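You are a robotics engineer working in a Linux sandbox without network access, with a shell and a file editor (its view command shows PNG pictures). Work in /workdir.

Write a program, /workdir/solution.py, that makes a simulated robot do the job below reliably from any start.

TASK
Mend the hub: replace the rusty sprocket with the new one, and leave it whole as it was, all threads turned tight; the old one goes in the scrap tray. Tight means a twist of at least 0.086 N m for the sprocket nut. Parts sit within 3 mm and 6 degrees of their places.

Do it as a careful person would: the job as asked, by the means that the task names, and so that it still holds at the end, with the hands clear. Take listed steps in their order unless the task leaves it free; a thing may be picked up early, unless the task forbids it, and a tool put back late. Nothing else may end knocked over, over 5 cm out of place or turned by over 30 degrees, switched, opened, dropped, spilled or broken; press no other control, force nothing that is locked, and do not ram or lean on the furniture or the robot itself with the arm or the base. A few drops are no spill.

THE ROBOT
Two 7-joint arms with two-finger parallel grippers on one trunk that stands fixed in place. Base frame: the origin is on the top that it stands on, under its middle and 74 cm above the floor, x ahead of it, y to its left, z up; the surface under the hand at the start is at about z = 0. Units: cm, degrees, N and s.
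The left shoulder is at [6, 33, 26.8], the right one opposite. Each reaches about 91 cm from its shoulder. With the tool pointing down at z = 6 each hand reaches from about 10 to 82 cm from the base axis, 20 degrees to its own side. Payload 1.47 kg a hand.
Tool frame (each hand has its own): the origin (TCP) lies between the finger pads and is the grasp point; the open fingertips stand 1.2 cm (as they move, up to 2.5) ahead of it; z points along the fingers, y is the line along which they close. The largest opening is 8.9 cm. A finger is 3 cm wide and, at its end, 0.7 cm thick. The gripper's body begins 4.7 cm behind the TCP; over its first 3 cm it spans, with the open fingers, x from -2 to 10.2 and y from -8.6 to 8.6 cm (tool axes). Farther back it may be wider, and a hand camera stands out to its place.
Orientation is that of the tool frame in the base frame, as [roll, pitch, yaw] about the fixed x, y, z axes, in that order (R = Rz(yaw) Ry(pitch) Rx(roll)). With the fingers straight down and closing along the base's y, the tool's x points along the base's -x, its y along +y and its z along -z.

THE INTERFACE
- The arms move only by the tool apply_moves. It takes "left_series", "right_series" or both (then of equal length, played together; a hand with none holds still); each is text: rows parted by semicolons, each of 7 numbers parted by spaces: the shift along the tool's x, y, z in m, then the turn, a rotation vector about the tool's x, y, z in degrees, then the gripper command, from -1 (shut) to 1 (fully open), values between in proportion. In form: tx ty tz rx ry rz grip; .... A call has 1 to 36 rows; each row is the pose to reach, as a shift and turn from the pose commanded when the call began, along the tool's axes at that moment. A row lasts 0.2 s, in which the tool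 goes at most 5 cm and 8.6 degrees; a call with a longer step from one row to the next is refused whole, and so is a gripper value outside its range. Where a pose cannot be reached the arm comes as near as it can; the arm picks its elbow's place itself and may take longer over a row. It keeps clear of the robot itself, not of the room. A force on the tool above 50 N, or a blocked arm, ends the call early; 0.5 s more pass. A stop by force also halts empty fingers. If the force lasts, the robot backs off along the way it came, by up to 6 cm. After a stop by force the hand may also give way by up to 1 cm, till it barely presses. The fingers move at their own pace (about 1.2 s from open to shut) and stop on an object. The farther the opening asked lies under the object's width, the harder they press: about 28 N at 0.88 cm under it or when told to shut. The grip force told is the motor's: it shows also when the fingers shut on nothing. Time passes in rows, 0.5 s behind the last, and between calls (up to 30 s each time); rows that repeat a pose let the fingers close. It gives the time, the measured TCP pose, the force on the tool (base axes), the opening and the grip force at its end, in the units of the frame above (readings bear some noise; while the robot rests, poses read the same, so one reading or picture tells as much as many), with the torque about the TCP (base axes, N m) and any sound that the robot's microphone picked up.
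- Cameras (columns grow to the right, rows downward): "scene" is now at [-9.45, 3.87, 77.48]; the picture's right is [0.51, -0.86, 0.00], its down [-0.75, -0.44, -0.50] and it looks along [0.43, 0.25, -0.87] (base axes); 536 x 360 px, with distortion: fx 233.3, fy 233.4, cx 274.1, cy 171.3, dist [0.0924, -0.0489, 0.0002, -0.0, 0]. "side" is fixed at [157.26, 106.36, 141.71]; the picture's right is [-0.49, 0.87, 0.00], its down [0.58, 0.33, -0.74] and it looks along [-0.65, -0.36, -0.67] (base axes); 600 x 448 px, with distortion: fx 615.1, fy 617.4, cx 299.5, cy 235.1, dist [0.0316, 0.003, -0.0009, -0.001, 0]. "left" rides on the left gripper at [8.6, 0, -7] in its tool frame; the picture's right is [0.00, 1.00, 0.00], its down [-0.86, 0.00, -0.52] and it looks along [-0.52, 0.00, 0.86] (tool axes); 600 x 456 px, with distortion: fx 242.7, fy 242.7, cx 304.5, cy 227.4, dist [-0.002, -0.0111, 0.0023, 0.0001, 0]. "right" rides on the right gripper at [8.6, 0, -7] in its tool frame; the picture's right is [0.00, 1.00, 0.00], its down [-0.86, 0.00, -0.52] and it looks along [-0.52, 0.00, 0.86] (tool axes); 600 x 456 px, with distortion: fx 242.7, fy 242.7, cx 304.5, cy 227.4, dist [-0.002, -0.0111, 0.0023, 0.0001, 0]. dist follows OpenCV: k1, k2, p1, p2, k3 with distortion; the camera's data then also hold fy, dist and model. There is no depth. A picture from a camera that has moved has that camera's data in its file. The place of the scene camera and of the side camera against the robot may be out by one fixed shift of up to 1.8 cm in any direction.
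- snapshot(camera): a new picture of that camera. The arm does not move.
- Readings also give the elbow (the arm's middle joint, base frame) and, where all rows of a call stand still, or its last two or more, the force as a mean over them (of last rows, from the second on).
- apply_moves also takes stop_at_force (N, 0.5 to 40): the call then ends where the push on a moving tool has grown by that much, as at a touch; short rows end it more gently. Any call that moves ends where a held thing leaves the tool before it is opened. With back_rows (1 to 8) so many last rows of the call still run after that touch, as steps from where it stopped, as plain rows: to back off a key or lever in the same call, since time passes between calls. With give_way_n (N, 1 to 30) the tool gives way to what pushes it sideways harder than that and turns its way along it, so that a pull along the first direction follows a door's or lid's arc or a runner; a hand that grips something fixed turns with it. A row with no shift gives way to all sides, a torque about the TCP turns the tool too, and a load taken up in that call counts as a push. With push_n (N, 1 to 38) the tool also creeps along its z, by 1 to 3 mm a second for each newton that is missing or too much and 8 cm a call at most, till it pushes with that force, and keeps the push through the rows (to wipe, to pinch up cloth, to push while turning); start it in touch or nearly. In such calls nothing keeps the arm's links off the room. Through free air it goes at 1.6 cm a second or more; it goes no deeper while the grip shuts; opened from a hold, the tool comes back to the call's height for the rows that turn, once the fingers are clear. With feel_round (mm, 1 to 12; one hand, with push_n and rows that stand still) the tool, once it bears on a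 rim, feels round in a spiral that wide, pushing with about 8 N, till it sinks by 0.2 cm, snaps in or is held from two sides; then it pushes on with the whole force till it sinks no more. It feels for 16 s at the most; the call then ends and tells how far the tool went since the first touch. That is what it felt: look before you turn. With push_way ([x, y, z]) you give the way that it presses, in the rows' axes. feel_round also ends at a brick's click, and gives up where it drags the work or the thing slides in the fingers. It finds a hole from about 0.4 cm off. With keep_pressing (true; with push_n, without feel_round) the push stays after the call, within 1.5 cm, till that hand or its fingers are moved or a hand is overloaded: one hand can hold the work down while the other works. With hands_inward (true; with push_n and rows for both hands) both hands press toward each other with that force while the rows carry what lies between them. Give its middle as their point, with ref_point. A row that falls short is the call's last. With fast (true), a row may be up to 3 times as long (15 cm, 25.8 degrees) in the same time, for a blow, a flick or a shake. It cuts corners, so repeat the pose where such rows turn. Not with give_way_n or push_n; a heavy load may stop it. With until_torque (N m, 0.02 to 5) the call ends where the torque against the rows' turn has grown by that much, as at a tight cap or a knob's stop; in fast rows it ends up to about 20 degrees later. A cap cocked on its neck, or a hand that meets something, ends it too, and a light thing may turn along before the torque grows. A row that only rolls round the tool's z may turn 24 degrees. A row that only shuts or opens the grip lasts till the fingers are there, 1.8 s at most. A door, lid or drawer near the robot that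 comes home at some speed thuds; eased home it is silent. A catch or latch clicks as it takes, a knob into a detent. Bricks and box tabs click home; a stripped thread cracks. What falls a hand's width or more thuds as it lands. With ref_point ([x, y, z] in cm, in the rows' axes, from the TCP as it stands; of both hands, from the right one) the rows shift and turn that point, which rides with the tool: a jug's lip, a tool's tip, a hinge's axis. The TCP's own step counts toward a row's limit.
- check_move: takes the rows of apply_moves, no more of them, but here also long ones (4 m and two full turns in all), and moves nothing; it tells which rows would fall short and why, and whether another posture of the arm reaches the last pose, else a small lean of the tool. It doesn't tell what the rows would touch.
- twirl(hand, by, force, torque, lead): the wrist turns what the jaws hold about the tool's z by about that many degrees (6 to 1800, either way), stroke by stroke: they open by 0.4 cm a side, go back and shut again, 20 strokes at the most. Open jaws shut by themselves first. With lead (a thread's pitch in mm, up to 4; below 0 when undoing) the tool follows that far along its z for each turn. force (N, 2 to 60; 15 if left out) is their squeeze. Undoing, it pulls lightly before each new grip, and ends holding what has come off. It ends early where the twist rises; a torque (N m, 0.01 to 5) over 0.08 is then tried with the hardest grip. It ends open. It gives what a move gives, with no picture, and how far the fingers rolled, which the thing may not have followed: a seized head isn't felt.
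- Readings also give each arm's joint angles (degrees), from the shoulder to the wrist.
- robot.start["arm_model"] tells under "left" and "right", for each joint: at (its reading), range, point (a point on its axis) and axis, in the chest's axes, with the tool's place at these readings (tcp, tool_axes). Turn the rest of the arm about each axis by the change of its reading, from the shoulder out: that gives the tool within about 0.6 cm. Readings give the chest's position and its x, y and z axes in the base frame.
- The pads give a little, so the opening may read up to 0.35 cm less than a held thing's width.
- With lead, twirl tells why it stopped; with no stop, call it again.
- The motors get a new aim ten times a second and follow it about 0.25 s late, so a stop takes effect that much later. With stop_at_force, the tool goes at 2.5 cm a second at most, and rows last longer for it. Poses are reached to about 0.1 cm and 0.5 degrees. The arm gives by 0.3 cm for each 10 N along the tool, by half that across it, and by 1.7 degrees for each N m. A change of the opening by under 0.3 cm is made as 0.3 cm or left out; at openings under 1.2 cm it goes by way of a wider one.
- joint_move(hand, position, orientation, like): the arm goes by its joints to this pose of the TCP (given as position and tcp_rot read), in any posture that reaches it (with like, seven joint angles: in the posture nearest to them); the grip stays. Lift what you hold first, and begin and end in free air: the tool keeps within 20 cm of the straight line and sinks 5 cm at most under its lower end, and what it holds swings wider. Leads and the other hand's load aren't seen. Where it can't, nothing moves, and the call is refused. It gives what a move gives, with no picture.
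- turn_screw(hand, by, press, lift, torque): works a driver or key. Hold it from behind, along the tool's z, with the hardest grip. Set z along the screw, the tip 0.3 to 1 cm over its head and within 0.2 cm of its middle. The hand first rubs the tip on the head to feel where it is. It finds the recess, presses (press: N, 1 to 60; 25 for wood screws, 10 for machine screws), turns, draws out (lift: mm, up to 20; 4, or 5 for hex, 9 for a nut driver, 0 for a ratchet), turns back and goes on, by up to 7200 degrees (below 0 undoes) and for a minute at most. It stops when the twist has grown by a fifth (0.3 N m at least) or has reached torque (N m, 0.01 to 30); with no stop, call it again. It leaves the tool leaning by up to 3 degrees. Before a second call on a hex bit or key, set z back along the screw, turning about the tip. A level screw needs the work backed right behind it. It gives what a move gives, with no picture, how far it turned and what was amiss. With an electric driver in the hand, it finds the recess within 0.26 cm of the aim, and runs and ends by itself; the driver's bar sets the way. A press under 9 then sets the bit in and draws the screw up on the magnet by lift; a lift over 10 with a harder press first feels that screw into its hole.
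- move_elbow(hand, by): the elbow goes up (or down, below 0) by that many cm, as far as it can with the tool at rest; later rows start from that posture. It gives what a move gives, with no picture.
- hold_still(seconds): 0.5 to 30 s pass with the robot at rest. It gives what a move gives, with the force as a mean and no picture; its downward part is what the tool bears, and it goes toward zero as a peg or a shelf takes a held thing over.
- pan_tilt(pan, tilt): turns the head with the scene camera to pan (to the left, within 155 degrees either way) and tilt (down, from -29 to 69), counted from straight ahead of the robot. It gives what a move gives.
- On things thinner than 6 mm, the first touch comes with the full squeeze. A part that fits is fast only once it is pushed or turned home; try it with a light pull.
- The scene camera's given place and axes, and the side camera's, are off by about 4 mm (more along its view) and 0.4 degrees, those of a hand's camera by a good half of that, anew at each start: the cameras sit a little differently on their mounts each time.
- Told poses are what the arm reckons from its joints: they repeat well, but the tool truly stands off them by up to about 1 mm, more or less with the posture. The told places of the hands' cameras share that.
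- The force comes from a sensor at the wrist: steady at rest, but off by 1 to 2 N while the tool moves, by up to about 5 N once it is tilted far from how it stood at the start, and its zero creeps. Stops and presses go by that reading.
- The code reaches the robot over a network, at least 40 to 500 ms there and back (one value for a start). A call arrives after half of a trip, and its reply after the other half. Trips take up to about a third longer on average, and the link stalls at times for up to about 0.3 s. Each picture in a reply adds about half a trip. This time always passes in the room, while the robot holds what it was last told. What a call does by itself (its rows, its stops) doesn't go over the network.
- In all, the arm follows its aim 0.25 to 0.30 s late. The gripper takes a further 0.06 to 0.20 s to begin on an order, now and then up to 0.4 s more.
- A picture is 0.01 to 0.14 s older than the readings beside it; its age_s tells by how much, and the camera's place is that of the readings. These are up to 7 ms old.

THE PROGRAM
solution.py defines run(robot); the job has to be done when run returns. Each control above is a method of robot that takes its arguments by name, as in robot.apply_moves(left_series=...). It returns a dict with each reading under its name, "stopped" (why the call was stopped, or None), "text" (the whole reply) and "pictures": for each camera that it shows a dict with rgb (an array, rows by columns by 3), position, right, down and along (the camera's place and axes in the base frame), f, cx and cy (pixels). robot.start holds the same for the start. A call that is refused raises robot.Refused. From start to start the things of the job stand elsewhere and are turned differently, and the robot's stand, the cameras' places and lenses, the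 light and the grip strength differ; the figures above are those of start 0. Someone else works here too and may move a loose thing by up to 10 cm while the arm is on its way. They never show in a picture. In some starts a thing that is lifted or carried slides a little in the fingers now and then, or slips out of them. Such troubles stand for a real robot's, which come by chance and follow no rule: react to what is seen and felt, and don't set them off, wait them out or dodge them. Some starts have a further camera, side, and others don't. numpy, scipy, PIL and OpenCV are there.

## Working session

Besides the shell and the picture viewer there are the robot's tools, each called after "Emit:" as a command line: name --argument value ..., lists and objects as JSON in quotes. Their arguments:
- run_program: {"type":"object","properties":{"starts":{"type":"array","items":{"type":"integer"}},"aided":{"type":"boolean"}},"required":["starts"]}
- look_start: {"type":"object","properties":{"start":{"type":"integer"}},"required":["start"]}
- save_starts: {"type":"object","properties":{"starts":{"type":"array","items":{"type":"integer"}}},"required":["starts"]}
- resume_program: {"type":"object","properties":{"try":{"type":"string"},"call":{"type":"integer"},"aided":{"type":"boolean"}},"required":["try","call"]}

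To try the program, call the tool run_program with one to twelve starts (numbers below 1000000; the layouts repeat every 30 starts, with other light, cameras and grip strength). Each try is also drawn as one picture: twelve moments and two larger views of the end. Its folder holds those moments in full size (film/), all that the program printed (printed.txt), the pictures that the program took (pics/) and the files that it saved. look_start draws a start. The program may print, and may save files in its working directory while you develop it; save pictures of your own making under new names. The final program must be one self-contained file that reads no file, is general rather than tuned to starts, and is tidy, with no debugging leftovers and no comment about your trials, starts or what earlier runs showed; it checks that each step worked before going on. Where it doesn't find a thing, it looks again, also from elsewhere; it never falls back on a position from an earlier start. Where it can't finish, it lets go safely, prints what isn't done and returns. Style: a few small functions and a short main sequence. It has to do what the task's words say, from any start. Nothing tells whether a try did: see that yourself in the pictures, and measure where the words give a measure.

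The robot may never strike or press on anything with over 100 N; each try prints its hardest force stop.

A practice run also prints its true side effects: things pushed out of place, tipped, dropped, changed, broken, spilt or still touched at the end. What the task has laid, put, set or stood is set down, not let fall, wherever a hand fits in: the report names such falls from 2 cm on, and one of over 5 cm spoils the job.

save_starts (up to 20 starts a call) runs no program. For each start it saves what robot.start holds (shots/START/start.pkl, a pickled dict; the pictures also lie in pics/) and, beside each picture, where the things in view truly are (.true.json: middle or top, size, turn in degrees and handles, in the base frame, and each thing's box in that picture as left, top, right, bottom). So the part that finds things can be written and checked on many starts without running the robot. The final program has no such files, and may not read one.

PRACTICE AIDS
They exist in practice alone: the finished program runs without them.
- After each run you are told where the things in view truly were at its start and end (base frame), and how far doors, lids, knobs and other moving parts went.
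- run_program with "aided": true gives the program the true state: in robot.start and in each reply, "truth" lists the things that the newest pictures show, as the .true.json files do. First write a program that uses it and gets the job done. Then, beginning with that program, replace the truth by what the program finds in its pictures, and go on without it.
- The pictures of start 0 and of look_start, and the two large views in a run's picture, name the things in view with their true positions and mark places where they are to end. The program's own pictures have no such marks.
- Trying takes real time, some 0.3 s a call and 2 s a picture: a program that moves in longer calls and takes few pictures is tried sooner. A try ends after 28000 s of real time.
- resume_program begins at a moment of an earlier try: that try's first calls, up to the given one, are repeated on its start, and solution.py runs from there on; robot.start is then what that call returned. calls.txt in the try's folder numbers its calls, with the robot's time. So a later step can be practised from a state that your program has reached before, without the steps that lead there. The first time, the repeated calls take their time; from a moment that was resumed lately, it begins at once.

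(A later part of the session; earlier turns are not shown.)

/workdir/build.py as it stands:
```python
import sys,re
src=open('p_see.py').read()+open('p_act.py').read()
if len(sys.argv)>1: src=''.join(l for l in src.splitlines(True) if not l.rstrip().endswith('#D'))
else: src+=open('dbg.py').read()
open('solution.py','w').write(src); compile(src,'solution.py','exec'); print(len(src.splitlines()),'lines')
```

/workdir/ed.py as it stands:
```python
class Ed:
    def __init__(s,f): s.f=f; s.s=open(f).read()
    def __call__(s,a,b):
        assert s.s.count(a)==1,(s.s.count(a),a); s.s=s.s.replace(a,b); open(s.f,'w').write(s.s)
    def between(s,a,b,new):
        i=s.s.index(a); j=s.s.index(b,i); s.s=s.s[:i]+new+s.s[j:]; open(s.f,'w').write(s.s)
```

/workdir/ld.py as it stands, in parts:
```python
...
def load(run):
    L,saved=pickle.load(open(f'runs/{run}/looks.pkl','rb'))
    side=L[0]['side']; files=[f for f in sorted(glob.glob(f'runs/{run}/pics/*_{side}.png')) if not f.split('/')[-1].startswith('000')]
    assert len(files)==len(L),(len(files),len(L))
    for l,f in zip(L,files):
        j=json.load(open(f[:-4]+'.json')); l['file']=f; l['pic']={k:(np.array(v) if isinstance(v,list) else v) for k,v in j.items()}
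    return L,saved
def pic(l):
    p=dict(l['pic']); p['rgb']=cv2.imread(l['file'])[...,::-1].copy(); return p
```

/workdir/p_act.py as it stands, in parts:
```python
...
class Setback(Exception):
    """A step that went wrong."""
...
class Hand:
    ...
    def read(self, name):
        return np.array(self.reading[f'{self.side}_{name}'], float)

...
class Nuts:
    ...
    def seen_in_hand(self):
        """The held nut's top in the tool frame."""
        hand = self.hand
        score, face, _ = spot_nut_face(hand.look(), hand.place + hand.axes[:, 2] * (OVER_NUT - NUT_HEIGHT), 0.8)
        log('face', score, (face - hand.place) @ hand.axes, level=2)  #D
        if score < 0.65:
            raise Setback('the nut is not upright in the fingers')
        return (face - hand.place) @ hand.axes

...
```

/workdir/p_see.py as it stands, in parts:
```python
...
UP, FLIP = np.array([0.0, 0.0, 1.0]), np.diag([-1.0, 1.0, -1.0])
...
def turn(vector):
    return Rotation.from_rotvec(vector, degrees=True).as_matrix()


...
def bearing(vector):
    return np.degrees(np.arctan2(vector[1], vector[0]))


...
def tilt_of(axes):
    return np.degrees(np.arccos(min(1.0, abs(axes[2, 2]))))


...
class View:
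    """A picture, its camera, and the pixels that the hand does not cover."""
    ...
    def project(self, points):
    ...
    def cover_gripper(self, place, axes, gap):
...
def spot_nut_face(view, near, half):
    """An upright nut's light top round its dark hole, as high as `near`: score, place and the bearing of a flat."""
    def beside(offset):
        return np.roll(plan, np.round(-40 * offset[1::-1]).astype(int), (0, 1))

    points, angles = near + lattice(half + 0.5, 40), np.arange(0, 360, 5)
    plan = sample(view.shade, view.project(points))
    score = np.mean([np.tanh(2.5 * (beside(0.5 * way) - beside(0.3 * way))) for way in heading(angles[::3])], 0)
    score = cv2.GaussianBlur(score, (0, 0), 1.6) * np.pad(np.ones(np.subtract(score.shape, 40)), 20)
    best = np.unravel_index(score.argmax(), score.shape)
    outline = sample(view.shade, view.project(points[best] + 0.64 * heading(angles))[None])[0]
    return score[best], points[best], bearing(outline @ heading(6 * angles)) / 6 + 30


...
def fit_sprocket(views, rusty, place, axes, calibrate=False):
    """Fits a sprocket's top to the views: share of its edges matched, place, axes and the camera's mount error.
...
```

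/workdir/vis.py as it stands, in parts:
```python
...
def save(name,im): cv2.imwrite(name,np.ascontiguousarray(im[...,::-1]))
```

```bash
cd /workdir && for s in 130 131 132 133 135 137 138 140 141 142 144 147; do echo == $s; grep -E "SETBACK|STOP|OFF AIM|NOT tight|MOVED|new down| new | old " runs/043_start$s/log.txt | cut -c1-170; done
```

```text
== 130
29 c17 tray (0.91 [51.50 53 2.50]) () new (0.62 [19.33 15 2.30]) () old 0.61
647 c243 old [51.52 52.54 0.99] ()
746 c303 new down by 2.38 [0 0.00]
751 c307 new ([0.03 -0.02 0.02] 0.00) ()
== 131
26 c17 tray (0.92 [44.67 57.17 2.50]) () new (0.69 [12 15.67 2.30]) () old 0.59
565 c234 old [44.21 57.85 0.97] ()
654 c298 new down by 2.36 [0 0.00]
658 c302 new ([-0.04 0.01 0.01] 0.00) ()
== 132
38 c21 tray (0.92 [63.50 -44.17 2.50]) () new (0.68 [24.67 -3.33 2.30]) () old 0.59
315 c124 STOP stopped in row 3 (right hand): the held thing left the tool; the commanded  [39.93 -4.73 9.48] [33 6 7 133 -1 40 56.00]
317 c125 SETBACK set_down the held part has slipped out [39.93 -4.73 9.48] 3.40
638 c258 old [63.61 -44.21 0.99] ()
725 c322 new down by 2.20 [0 0.00]
729 c326 new ([-0.02 0.03 0.01] 0.00) ()
== 133
24 c17 tray (0.91 [57.50 49.17 2.50]) () new (0.70 [18 16.67 2.30]) () old 0.59
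586 c256 old [57.50 49.23 0.95] ()
659 c315 new down by 2.36 [0 0.00]
662 c319 new ([-0.04 -0.01 0.00] 0.00) ()
== 135
30 c19 tray (0.94 [46.50 52.17 2.50]) () new (0.66 [16.33 19 2.30]) () old 0.57
606 c236 STOP stopped in row 2 (left hand): the held thing left the tool; the commanded p [30.85 32.81 12.26] [9 -39 -10 168 -8 50 -39.00]
608 c237 SETBACK lay_in_tray the held part has slipped out [30.88 32.80 12.28] 3.40
634 c256 STOP stopped in row 2 (left hand): the held thing left the tool; the commanded p [30.92 32.75 11.70] [9 -38 -10 169 -8 49 -38.00]
635 c257 SETBACK lay_in_tray the held part has slipped out [30.92 32.75 11.70] 5.52
699 c299 old [46.56 52.18 0.99] ()
779 c356 new down by 2.27 [0 0.00]
783 c360 new ([0.04 0.02 0.03] 0.00) ()
1243 c543 STOP stopped in row 8 (left hand): the held thing left the tool; the commanded p [35.95 23.24 15.96] [15 -26 3 153 2 52 84.00]
1244 c544 SETBACK start the held part has slipped out [35.96 23.24 15.96] 3.40
1282 c563 SETBACK start a nut had to be set right [36.66 13.85 8.02] 3.44
== 137
33 c21 tray (0.93 [32.33 40.50 2.50]) () new (0.68 [23.33 -14.33 2.30]) () old 0.62
615 c256 old [32.45 40.50 1.05] ()
693 c316 new down by 2.28 [0 0.00]
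697 c320 new ([0.03 -0 0.02] 0.00) ()
== 138
36 c22 tray (0.90 [24.33 -8.83 2.50]) () new (0.59 [37 -51.67 2.30]) () old 0.61
595 c255 old [23.33 -8.10 1.05] ()
666 c314 new down by 2.31 [0 0.00]
670 c318 new ([0.08 0.03 0.05] 0.00) ()
== 140
37 c22 tray (0.91 [19.50 -10.33 2.50]) () new (0.67 [51.67 -40.33 2.30]) () old 0.58
628 c265 old [18.82 -9.22 1.06] ()
706 c326 new down by 2.21 [0 0.00]
710 c330 new ([0.05 0.13 0.07] 0.00) ()
1153 c512 OFF AIM [43.96 -55.58 4.51] [43.74 -55.87 4.80 -210 0 0 2.30] 150.80 [-28 13 -3 134 2 33 -3.00]
== 141
34 c21 tray (0.93 [59.67 -41.50 2.50]) () new (0.68 [31.33 -3.67 2.30]) () old 0.59
576 c249 old [59.82 -40.98 1.07] ()
645 c306 new down by 2.30 [0 0.00]
649 c310 new ([-0.01 0.02 0.00] 0.00) ()
824 c394 SETBACK start the nut is not upright in the fingers [39.66 -28.19 15.01] 1.22
== 142
28 c18 tray (0.91 [28.67 -0.83 2.50]) () new (0.65 [59 46.67 2.30]) () old 0.58
569 c234 old [28.65 -1.35 1.06] ()
654 c295 new down by 2.23 [0 0.00]
657 c299 new ([0.01 -0 0.03] 0.00) ()
== 144
41 c22 tray (0.91 [66.17 -40.50 2.50]) () new (0.73 [31.33 -1.67 2.30]) () old 0.58
648 c254 old [66.19 -40.85 1.05] ()
739 c315 new down by 2.35 [0 0.00]
743 c319 new ([0.01 0.04 0.01] 0.00) ()
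== 147
26 c17 tray (0.91 [42.67 54.50 2.50]) () new (0.63 [10.67 15.67 2.30]) () old 0.60
618 c250 old [42.14 54.40 1.01] ()
706 c312 new down by 2.29 [0 0.00]
710 c316 new ([-0.01 -0.01 -0.00] 0.00) ()
```

View /workdir/runs/043_start135/film.png

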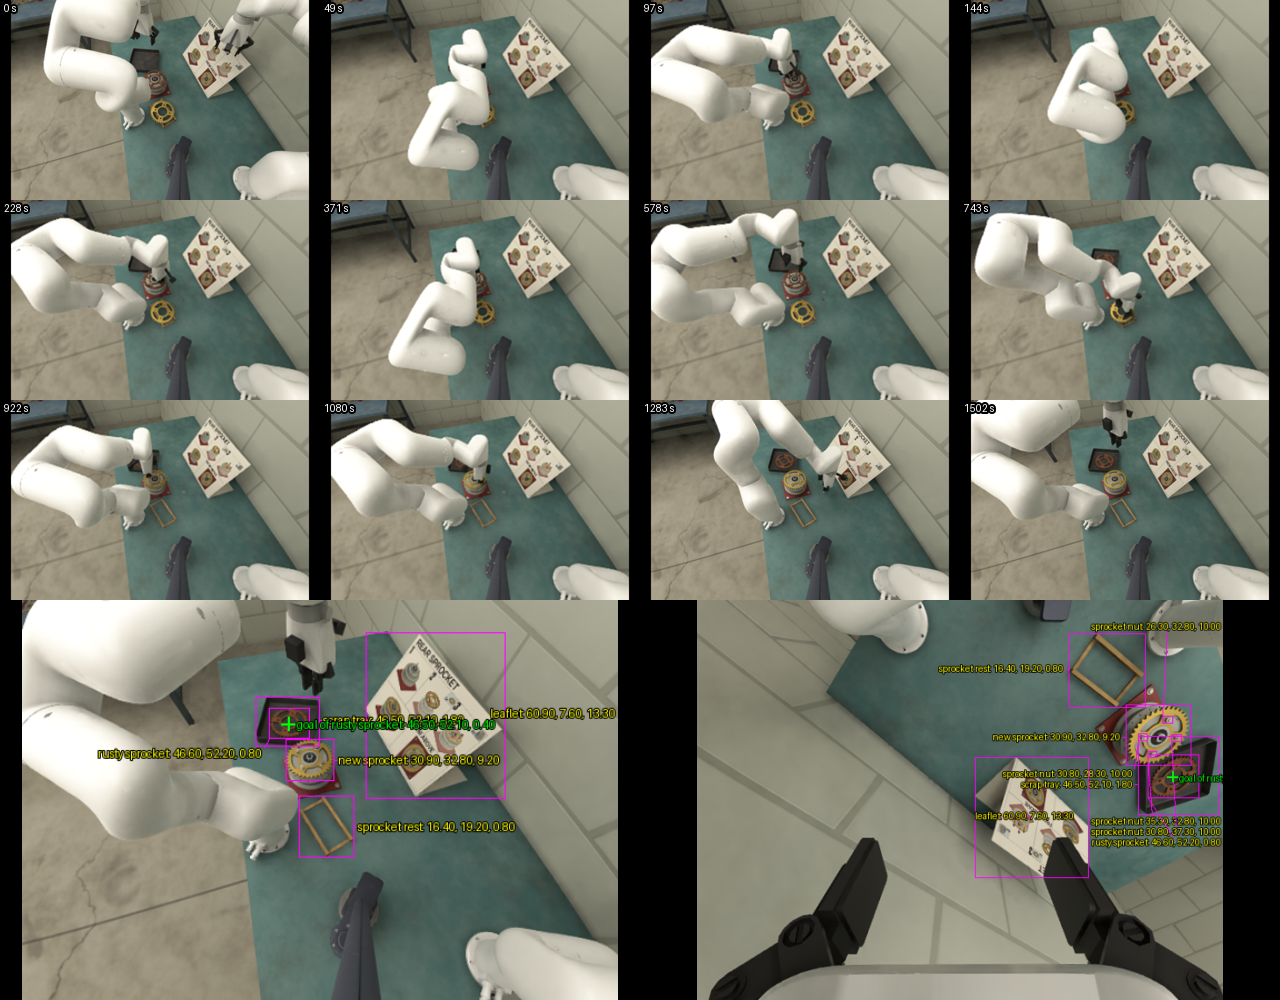

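```bash
cd /workdir && grep -n -B7 -A9 "SETBACK" runs/043_start141/log.txt | cut -c1-170; echo ....; grep -n -B6 -A6 "OFF AIM" runs/043_start140/log.txt | cut -c1-190; echo ....; cat runs/043_start1*/log.txt | grep " face " | awk '{print $4}' | sort -n | head -12 | tr '\n' ' '; ls runs/043_start135/pics | head -12
```

```text
64-  787 c371 on 1.22 [0.50 -0.40 -0.40] -0.10 [39.85 -19.20 12.30] True
65- 787 c371 snug 7
66- 796 c377 candidate [33.05 -43.71 0.50]
67- 802 c380 nut 0.97 [32.85 -43.68 1.00] 16.70
68- 814 c387 taken 1.22 [32.79 -43.69 2.73]
69-  816 c389 face 0.94 [-0.02 0.03 1.80]
70-  824 c394 face 0.63 [0.02 0.02 1.80]
71:824 c394 SETBACK start the nut is not upright in the fingers [39.66 -28.19 15.01] 1.22
72-824 c396    T 
73-   839 c401 stopped stopped in row 14 (right hand): the force on the tool changed by as much as [32.88 -43.72 2.75] [-17 -7 -6 166 -1 21 -29.00]
74- 839 c401 set down at [32.88 -43.72 2.75]
75- 846 c405 candidate [33.08 -43.72 0.50]
76- 852 c408 nut 0.97 [32.93 -43.67 1.00] 39.72
77- 862 c414 taken 1.22 [32.94 -43.68 2.83]
78-  864 c416 face 0.92 [-0.02 0.02 1.80]
79-  874 c422 face 0.68 [0.05 0.01 1.80]
80-   881 c425 stopped stopped in row 15 (right hand): the force on the tool changed by as much as [39.92 -28.20 13.12] [20 -16 -12 151 -5 46 -117.00]
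....
115-  1125 c500 on 1.19 [1.50 3 0.20] 0.03 [26.22 -32.75 12.40] False
116-  1132 c502 on 1.19 [0.30 3.20 3.30] 0.07 [26.22 -32.74 12.32] False
117-   1138 c504 stopped stopped in row 2 (right hand): the torque grew by the amount asked; the com [26.22 -32.73 12.28] [5 -54 -5 175 -5 59 -106.00]
118-  1138 c504 on 1.19 [0.80 0 -0.50] -0.06 [26.22 -32.73 12.30] True
119- 1138 c504 snug 7
120- 1147 c510 candidate [43.74 -55.87 0.50]
121:1153 c512 OFF AIM [43.96 -55.58 4.51] [43.74 -55.87 4.80 -210 0 0 2.30] 150.80 [-28 13 -3 134 2 33 -3.00]
122- 1153 c513 nut 0.99 [43.74 -55.97 1.00] 12.58
123- 1162 c518 taken 1.19 [43.71 -55.93 2.73]
124-  1164 c520 face 0.98 [0.01 0.02 1.80]
125-  1173 c526 face 0.93 [-0.09 0 1.80]
126-   1184 c531 stopped stopped in row 11 (right hand): the force on the tool changed by as much as [35.31 -32.89 13.48] [-1 -28 1 159 2 48 -122.00]
127- 1184 c531 nut down [0 0.00] 13.48 [0.60 0.20 0.00]
....
0.63 0.65 0.68 0.71 0.71 0.72 0.74 0.80 0.81 0.82 0.83 0.83 000_left.json
000_left.png
000_right.json
000_right.png
000_scene.json
000_scene.png
009_left.json
009_left.png
014_left.json
014_left.png
019_left.json
019_left.png
```

```bash
cd /workdir && cat ld.py; ls start0/pics; python - <<'E'
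from PIL import Image
import glob
fs=sorted(glob.glob('runs/043_start135/pics/*left.png'))[:5]
ims=[Image.open(f) for f in fs[1:5]]
W=Image.new('RGB',(1200,912))
for i,im in enumerate(ims): W.paste(im,((i%2)*600,(i//2)*456))
W.save('o.png'); print(fs)
E
```

```text
import pickle,glob,json,cv2,numpy as np
def load(run):
    L,saved=pickle.load(open(f'runs/{run}/looks.pkl','rb'))
    side=L[0]['side']; files=[f for f in sorted(glob.glob(f'runs/{run}/pics/*_{side}.png')) if not f.split('/')[-1].startswith('000')]
    assert len(files)==len(L),(len(files),len(L))
    for l,f in zip(L,files):
        j=json.load(open(f[:-4]+'.json')); l['file']=f; l['pic']={k:(np.array(v) if isinstance(v,list) else v) for k,v in j.items()}
    return L,saved
def pic(l):
    p=dict(l['pic']); p['rgb']=cv2.imread(l['file'])[...,::-1].copy(); return p
000_left.json
000_left.png
000_right.json
000_right.png
000_scene.json
000_scene.png
000_side.json
000_side.png
['runs/043_start135/pics/000_left.png', 'runs/043_start135/pics/009_left.png', 'runs/043_start135/pics/014_left.png', 'runs/043_start135/pics/019_left.png', 'runs/043_start135/pics/024_left.png']
```

View /workdir/o.png

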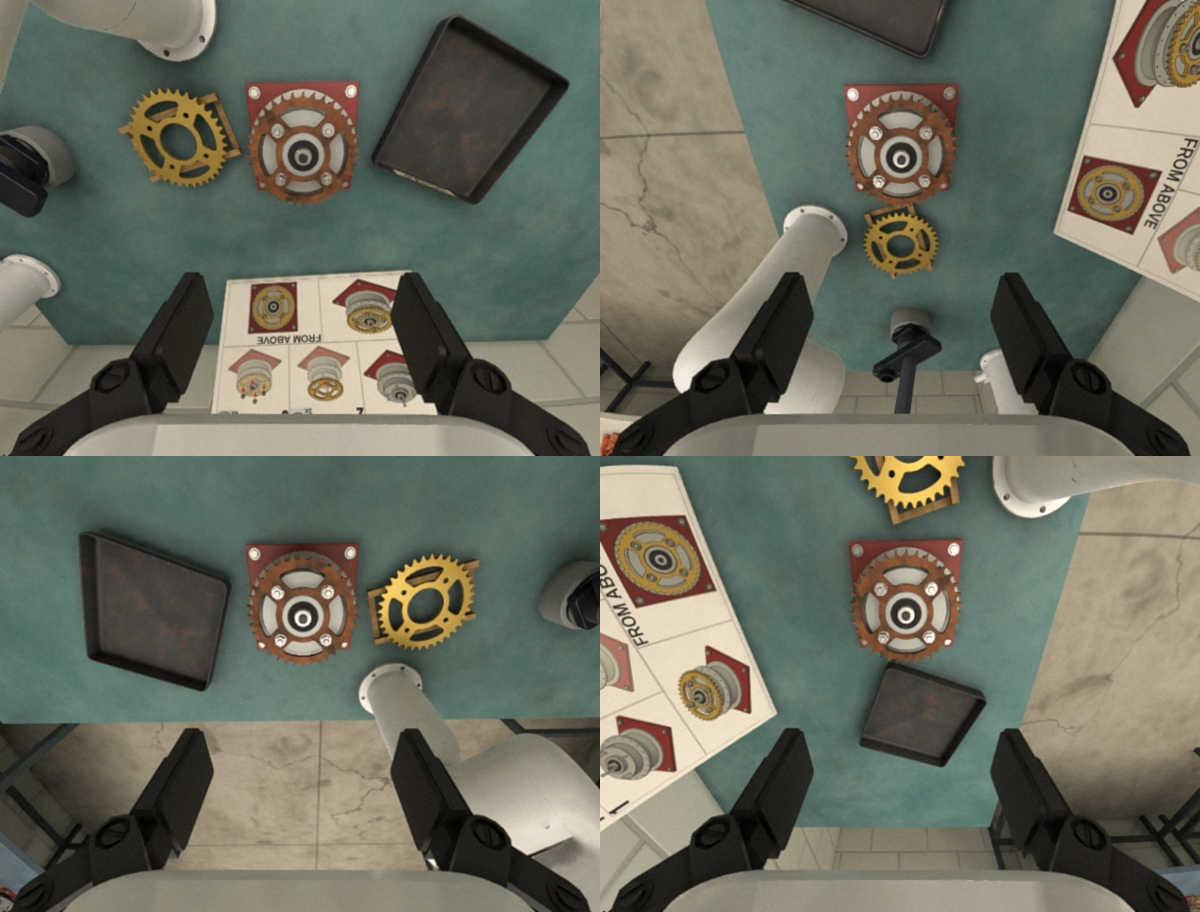

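```bash
cd /workdir && grep -n -A22 "def seen_in_hand\|def nut_in_hand\|def held_nut" act_v4.py | head -60; grep -n -B2 -A8 "0\.65\|score < 0" act_v4.py | grep -n "score" ; for d in runs/0{25,36,43}_start*; do echo -n "$(basename $d): "; grep -E " face " $d/log.txt | awk '{printf "%s ",$4}'; echo; done
```

```text
400:    def nut_in_hand(self):
401-        """The held nut's top in the tool frame, if it is seen to be upright."""
402-        hand = self.hand
403-        score, face, _ = spot_nut_face(hand.look(), hand.place + hand.axes[:, 2] * (OVER_NUT - NUT_HEIGHT), 0.8)
404-        log('face', score, (face - hand.place) @ hand.axes, level=2)  #D
405-        return (face - hand.place) @ hand.axes if score > 0.65 else np.full(3, np.inf)
406-
407-    def touch_down(self, place, yaw, pitch=0):
408-        """Lowers the pitched fingers till they, or the nut in them, meet the ground at this place."""
409-        pose = pitched(place + 2.5 * UP, yaw, pitch)
410-        self.hand.travel(pose[:3], yaw, pose[4:6])
411-        self.hand.feel(pose[2] - 4, step=0.25)
412-
413-    def lift_nut(self, least, most):
414-        hand = self.hand
415-        hand.grip(SHUT)
416-        log('taken', hand.gap, hand.place, level=1)  #D
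417-        hand.expect_gap(least, most, WIDE)
418-        if hand.feel(hand.aim[2] + 1.2, force=6, step=0.3):
419-            hand.grip(WIDE)
420-            raise Setback('what the fingers hold is not loose')
421-
422-    def take_standing_nut(self, place):
1:403-        score, face, _ = spot_nut_face(hand.look(), hand.place + hand.axes[:, 2] * (OVER_NUT - NUT_HEIGHT), 0.8)
2:404-        log('face', score, (face - hand.place) @ hand.axes, level=2)  #D
3:405:        return (face - hand.place) @ hand.axes if score > 0.65 else np.full(3, np.inf)
13:427-        score, face, flat = spot_nut_face(hand.look(), at(place, NUT_HEIGHT), 1.5)
14:428-        log('nut', score, face, flat, level=1)  #D
15:429:        if score < 0.75:
025_start100: 0.99 0.99 0.99 0.99 0.99 0.85 0.99 0.88 0.99 0.83 0.99 0.86 
025_start101: 0.99 0.99 0.99 0.98 0.99 0.78 0.98 0.85 0.99 0.78 0.98 0.84 
025_start102: 0.98 0.97 0.98 0.99 0.93 0.84 0.91 0.78 0.95 0.80 0.99 0.80 
025_start103: 0.98 0.98 0.97 0.99 0.98 0.77 0.98 0.83 0.95 0.77 0.98 0.83 
025_start104: 
025_start105: 0.99 0.99 0.99 0.99 0.99 0.83 0.99 0.85 0.99 0.79 0.98 0.87 
025_start106: 0.99 0.99 0.99 0.99 0.99 0.73 0.99 0.81 0.98 0.99 0.76 0.99 0.83 
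025_start107: 0.99 0.99 0.99 0.99 0.98 0.96 0.99 0.97 0.99 0.99 0.99 0.98 
025_start108: 0.99 0.99 0.99 0.99 0.99 0.96 0.99 0.96 0.99 0.98 0.99 0.93 
025_start109: 0.99 0.99 0.98 0.99 0.99 0.85 0.98 0.89 0.96 0.88 0.99 0.88 
025_start112: 0.98 0.98 0.98 0.98 0.93 0.98 0.95 0.97 0.94 0.98 0.92 0.99 
025_start19: 0.99 0.99 0.98 0.99 0.98 0.80 0.99 0.85 0.97 0.84 0.99 0.85 
036_start101: 0.99 0.99 0.99 0.99 0.98 0.79 0.98 0.84 0.98 0.78 0.98 0.78 
036_start104: 0.99 0.99 0.99 0.99 0.98 0.76 0.98 0.84 0.98 0.81 0.97 0.84 
036_start106: 0.99 0.99 0.99 0.99 0.99 0.78 0.99 0.83 0.98 0.83 0.99 0.83 
036_start110: 0.99 0.99 0.99 0.99 0.98 0.95 0.98 0.97 0.99 0.98 0.98 0.97 
036_start111: 0.98 0.98 0.99 0.99 0.95 0.87 0.96 0.77 0.95 0.87 0.96 0.68 
036_start114: 0.98 0.97 0.98 0.97 0.93 0.93 0.92 0.82 0.93 0.89 0.94 0.88 0.93 0.81 
036_start115: 0.99 0.99 0.99 0.99 0.98 0.80 0.99 0.87 0.99 0.78 0.97 0.86 
036_start116: 0.98 0.97 0.98 0.98 0.97 0.77 0.97 0.84 0.97 0.79 0.96 0.84 
036_start117: 0.98 0.98 0.98 0.98 0.97 0.79 0.97 0.83 0.98 0.82 0.96 0.85 
036_start122: 0.99 0.99 0.99 0.99 0.98 0.94 0.99 0.97 0.98 0.97 0.99 0.95 
036_start125: 0.99 0.99 0.98 0.98 0.97 0.96 0.98 0.97 0.98 0.98 0.98 0.97 
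036_start126: 0.97 0.98 0.96 0.97 0.94 0.92 0.92 0.78 0.96 0.87 0.95 0.82 
043_start130: 0.99 0.83 0.99 0.91 0.99 0.87 0.99 0.89 
043_start131: 0.99 0.81 0.99 0.88 0.98 0.88 0.99 0.89 
043_start132: 0.95 0.89 0.92 0.71 0.95 0.87 0.99 0.74 
043_start133: 0.99 0.87 0.99 0.90 0.97 0.90 0.99 0.90 
043_start135: 0.98 0.85 0.99 0.88 0.98 0.87 0.98 0.98 0.88 
043_start137: 0.99 0.98 0.99 0.97 0.99 0.99 0.99 0.99 
043_start138: 0.99 0.94 0.98 0.97 0.99 0.97 0.97 0.96 
043_start140: 0.98 0.93 0.98 0.96 0.99 0.97 0.98 0.93 
043_start141: 0.94 0.87 0.94 0.63 0.92 0.68 0.94 0.82 0.95 0.71 
043_start142: 0.95 0.99 0.95 0.98 0.94 0.99 0.95 0.99 
043_start144: 0.96 0.89 0.96 0.65 0.97 0.80 0.99 0.72 
043_start147: 0.96 0.83 0.97 0.85 0.98 0.83 0.96 0.85 
```

```bash
cd /workdir && cat > t26.py <<'E'
from ld import *
import glob,re
exec(open('p_see.py').read())
rows=[]
for d in sorted(glob.glob('runs/043_start*')):
    L,_=load(d[5:])
    for l in L:
        if 'seen_in_hand' in l['who'] and l['gap']<2:
            v=View(pic(l),l['err']); near=l['tcp']+l['R'][:,2]*1.8
            s,f,_=spot_nut_face(v,near,0.8)
            uv=v.project(near).astype(int)
            rows.append((s,d[-3:],l['n'],l['tcp'][2],pic(l)['rgb'][uv[1]-35:uv[1]+35,uv[0]-35:uv[0]+35]))
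rows.sort(key=lambda r:r[0])
sel=rows[:8]+rows[-2:]
W=np.zeros((2*245,5*245,3),np.uint8)
for i,r in enumerate(sel):
    im=cv2.resize(r[4],(245,245),interpolation=cv2.INTER_CUBIC); cv2.putText(im,'%.2f %s z%.1f'%(r[0],r[1],r[3]),(3,16),0,0.55,(255,255,0),2)
    W[(i//5)*245:(i//5+1)*245,(i%5)*245:(i%5+1)*245]=im
cv2.imwrite('o.png',W[...,::-1]); print(len(rows))
E
python t26.py
```

```text
99
```

View /workdir/o.png

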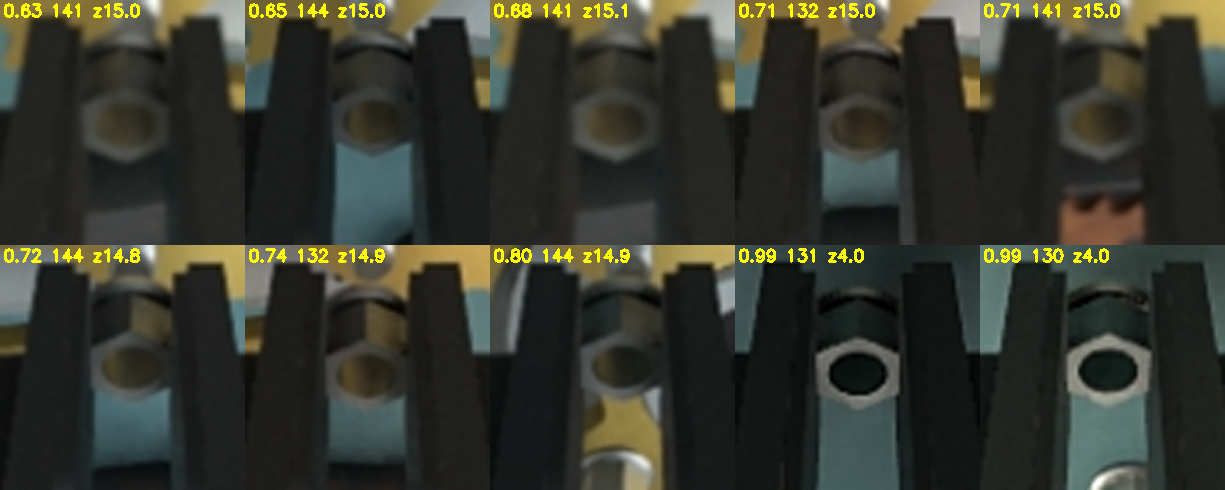

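```bash
cd /workdir && cat > t27.py <<'E'
from ld import *
import glob,re
exec(open('p_see.py').read())
good=[];bad=[];off=[]
for d in sorted(glob.glob('runs/043_start*')+glob.glob('runs/036_start*')):
    L,_=load(d[5:]); prev=None
    for l in L:
        if ('seen_in_hand' in l['who'] or 'nut_in_hand' in l['who']) and l['gap']<2:
            v=View(pic(l),l['err']); near=l['tcp']+l['R'][:,2]*1.8
            s,f,_=spot_nut_face(v,near,0.8); good.append(s)
            h=(f-l['tcp'])@l['R']
            if l['tcp'][2]>12:
                off.append((np.linalg.norm(h-prev),s,d[-3:]))
                for dx in (-1.3,1.3,-2,2):
                    bad.append(spot_nut_face(v,f+l['R'][:,0]*dx,0.8)[0])
            prev=h
print('nut', np.round(np.percentile(good,[0,1,5,25,50]),2)); print('not nut', np.round(np.percentile(bad,[50,75,90,99,100]),2))
print([(round(a,2),round(b,2),c) for a,b,c in sorted(off)[-8:]])
E
python t27.py
```

```text
nut [0.63 0.68 0.78 0.89 0.97]
not nut [0.48 0.56 0.63 0.7  0.76]
[(np.float64(0.15), np.float64(0.87), '111'), (np.float64(0.16), np.float64(0.68), '111'), (np.float64(0.16), np.float64(0.85), '117'), (np.float64(0.17), np.float64(0.83), '117'), (np.float64(0.17), np.float64(0.87), '135'), (np.float64(0.17), np.float64(0.83), '147'), (np.float64(0.23), np.float64(0.82), '114'), (np.float64(0.32), np.float64(0.89), '114')]
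```

```bash
cd /workdir && cat > t28.py <<'E'
from ld import *
import glob,re
src=open('p_see.py').read().replace("    best = np.unravel_index(score.argmax(), score.shape)\n    outline","    best = np.unravel_index(score.argmax(), score.shape)\n    RIVAL.append(score[np.linalg.norm(points-points[best],axis=-1)>0.25].max())\n    outline")
RIVAL=[]
exec(src)
R=[]
for d in sorted(glob.glob('runs/043_start*')+glob.glob('runs/036_start*')):
    L,_=load(d[5:])
    for l in L:
        if ('seen_in_hand' in l['who'] or 'nut_in_hand' in l['who']) and l['gap']<2 and l['tcp'][2]>12:
            v=View(pic(l),l['err']); near=l['tcp']+l['R'][:,2]*1.8
            s,f,_=spot_nut_face(v,near,0.8); R.append((s-RIVAL[-1],s,RIVAL[-1]))
R=np.array(sorted(R)); print(R[:6].round(2)); print('rival',np.percentile(R[:,2],[50,90,100]).round(2))
E
python t28.py; for d in runs/0{25,36,43}_start*; do grep -E " nut [01]\." $d/log.txt | awk '{print $4}'; done | sort -n | head -12 | tr '\n' ' '; echo; for d in runs/0{36,43}_start*; do grep -E " hub [01]\." $d/log.txt | awk '{print $4}'; done | sort -n | head -5 | tr '\n' ' '; echo; for d in runs/0{36,43}_start*; do grep -E " locate " $d/log.txt | awk '{print $5,$4}'; done | sort -n | head -24 | tr '\n' ';'; echo;  for d in runs/0{36,43}_start*; do grep -E "^ [0-9]+ c[0-9]+ tray " $d/log.txt | awk '{print $4}'; done | sort -n | head -8 | tr '\n' ' '
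```

```text
[[0.34 0.63 0.29]
 [0.35 0.99 0.64]
 [0.35 0.65 0.3 ]
 [0.37 0.81 0.44]
 [0.38 0.68 0.3 ]
 [0.39 0.8  0.41]]
rival [0.34 0.41 0.64]
0.28 0.52 0.56 0.96 0.97 0.97 0.97 0.97 0.97 0.97 0.97 0.97 
0.75 0.75 0.76 0.77 0.78 
0.63 0.67;0.69 0.66;0.78 0.68;0.80 0.66;0.82 0.66;0.82 0.67;0.82 0.68;0.82 0.68;0.83 0.68;0.83 0.70;0.84 0.65;0.84 0.66;0.84 0.70;0.84 0.71;0.85 0.65;0.85 0.66;0.85 0.67;0.85 0.68;0.85 0.71;0.86 0.64;0.86 0.66;0.86 0.68;0.86 0.70;0.86 0.72;
0.73 0.76 0.78 0.79 0.81 0.81 0.82 0.84 
```

```bash
cd /workdir && grep -E -A1 " locate 0\.[0-9]+ 0\.[67]" runs/0{36,43}_start*/log.txt | cut -c1-170; cat > t29.py <<'E'
from ld import *
import glob,re
exec(open('p_see.py').read())
R={}
for d in sorted(glob.glob('runs/043_start*')+glob.glob('runs/036_start*')):
    L,_=load(d[5:])
    for l in L:
        if 'line_up' in l['who'] or any('level' in w or 'sprocket_in_hand' in w for w in l['who']):
            v=View(pic(l),l['err']); v.cover_gripper(l['tcp'],l['R'],l['gap'])
            s=fit_sprocket([v],False,l['tcp']+l['R'][:,2]*1.1,l['R']@FLIP)[0]
            R.setdefault(d[5:],[]).append(round(float(s),2))
for k,v in R.items(): print(k,v)
E
python t29.py
```

```text
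runs/036_start104/log.txt:  534 c214 locate 0.66 0.69 [30.75 32.90 9.47] 0.82
runs/036_start104/log.txt- 534 c215 grasp 0 [30.75 32.90 10.57 -225.07 0 0 8.30]
--
runs/036_start115/log.txt:  614 c277 locate 0.67 0.63 [23.38 43.20 4.06] 33.05
runs/036_start115/log.txt-   618 c279 settle [-0 0.04 -0.00]
--
runs/036_start125/log.txt:  520 c213 locate 0.68 0.78 [18.55 15.05 9.47] 0.28
runs/036_start125/log.txt- 520 c214 grasp 0 [18.55 15.05 10.57 -269.73 0 0 8.30]
043_start130 [0.88, 0.86]
043_start131 [0.86, 0.23]
043_start132 [0.87, 0.88, 0.84, 0.85, 0.85]
043_start133 [0.83, 0.84, 0.84]
043_start135 [0.81, 0.83]
043_start137 [0.78, 0.76]
043_start138 [0.84, 0.8]
043_start140 [0.81, 0.77]
043_start141 [0.88, 0.85]
043_start142 [0.83, 0.83]
043_start144 [0.83, 0.86]
043_start147 [0.83, 0.87, 0.88]
```

```bash
cd /workdir && grep -E " level | new down|gripped|let go" runs/043_start131/log.txt | cut -c1-170; cat > t30.py <<'E'
from ld import *
exec(open('p_see.py').read())
L,_=load('043_start131'); ims=[]
for l in L:
    if 'line_up' in l['who']:
        v=View(pic(l),l['err']); v.cover_gripper(l['tcp'],l['R'],l['gap'])
        for pitch in (0,10,-10,20,-20):
            s,p,a,_=fit_sprocket([v],False,l['tcp']+l['R'][:,2]*1.1,l['R']@turn([0,pitch,0])@FLIP)
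            print(l['n'],pitch,round(s,2),p.round(2),round(tilt_of(a),1),round(bearing(a[:,0]),1))
        ims.append(pic(l)['rgb'])
cv2.imwrite('o.png',np.hstack(ims)[...,::-1])
E
python t30.py
```

```text
 523 c206 gripped 7.40 [-1 0.50 1.00]
 562 c231 let go at [44.17 57.68 2.16] [-1 0.50 -3.60]
 599 c254 gripped 7.40 [-0.80 0 -0.40]
  632 c279 level [0.39 0.25 -2.78] [0.20 0.34] -0.22 [0.14 0.08 1.42]
  635 c281 level [-0.02 -0.01 -0.02] [-0.07 -0.26] 0.29 [0.12 0.07 1.42]
654 c298 new down by 2.36 [0 0.00]
 656 c299 let go at [31.09 33.09 10.87] [0.10 0.20 -4.70]
279 0 0.86 [30.4  32.56 14.63] 0.4 45.3
279 10 0.12 [30.97 33.06 14.27] 25.5 45.8
279 -10 0.87 [30.4  32.57 14.64] 0.4 45.3
279 20 0.1 [31.11 32.94 15.11] 24.3 44.8
279 -20 0.86 [30.4  32.57 14.64] 0.5 45.3
281 0 0.23 [30.72 32.54 12.21] 16.3 36.3
281 10 0.15 [31.02 33.18 11.19] 33.4 44.0
281 -10 0.92 [30.81 32.82 11.87] 0.3 44.8
281 20 0.11 [31.38 33.03 12.22] 27.3 40.1
281 -20 0.92 [30.81 32.82 11.87] 0.2 44.8
```

View /workdir/o.png

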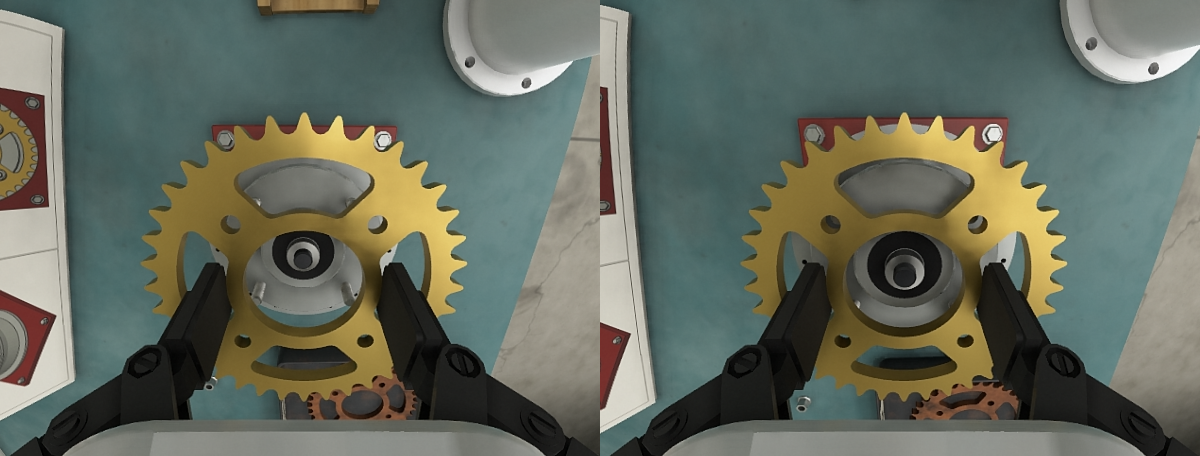

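```bash
cd /workdir && python - <<'E'
from ed import Ed
rep=Ed('p_act.py')
rep("""        if score < 0.65:
            raise Setback('the nut is not upright in the fingers')""","""        if score < 0.45:
            raise Setback('the nut is not upright in the fingers')""")
E
grep -n "score < 0.45" p_act.py; python build.py x; grep -nE "#D|dbg_|log\(|pickle|open\(|truth" solution.py; awk 'length>120' solution.py | wc -l; python -m pyflakes solution.py 2>&1 | head; md5sum solution.py; cp solution.py final_v1.py
```

```text
548:        if score < 0.45:
1111 lines
135:        self.shade = np.log(self.rgb.min(-1) + 10)
0
python3.13: No module named pyflakes
fd69b4e870a29726cce3e13492ec1a90  solution.py
```

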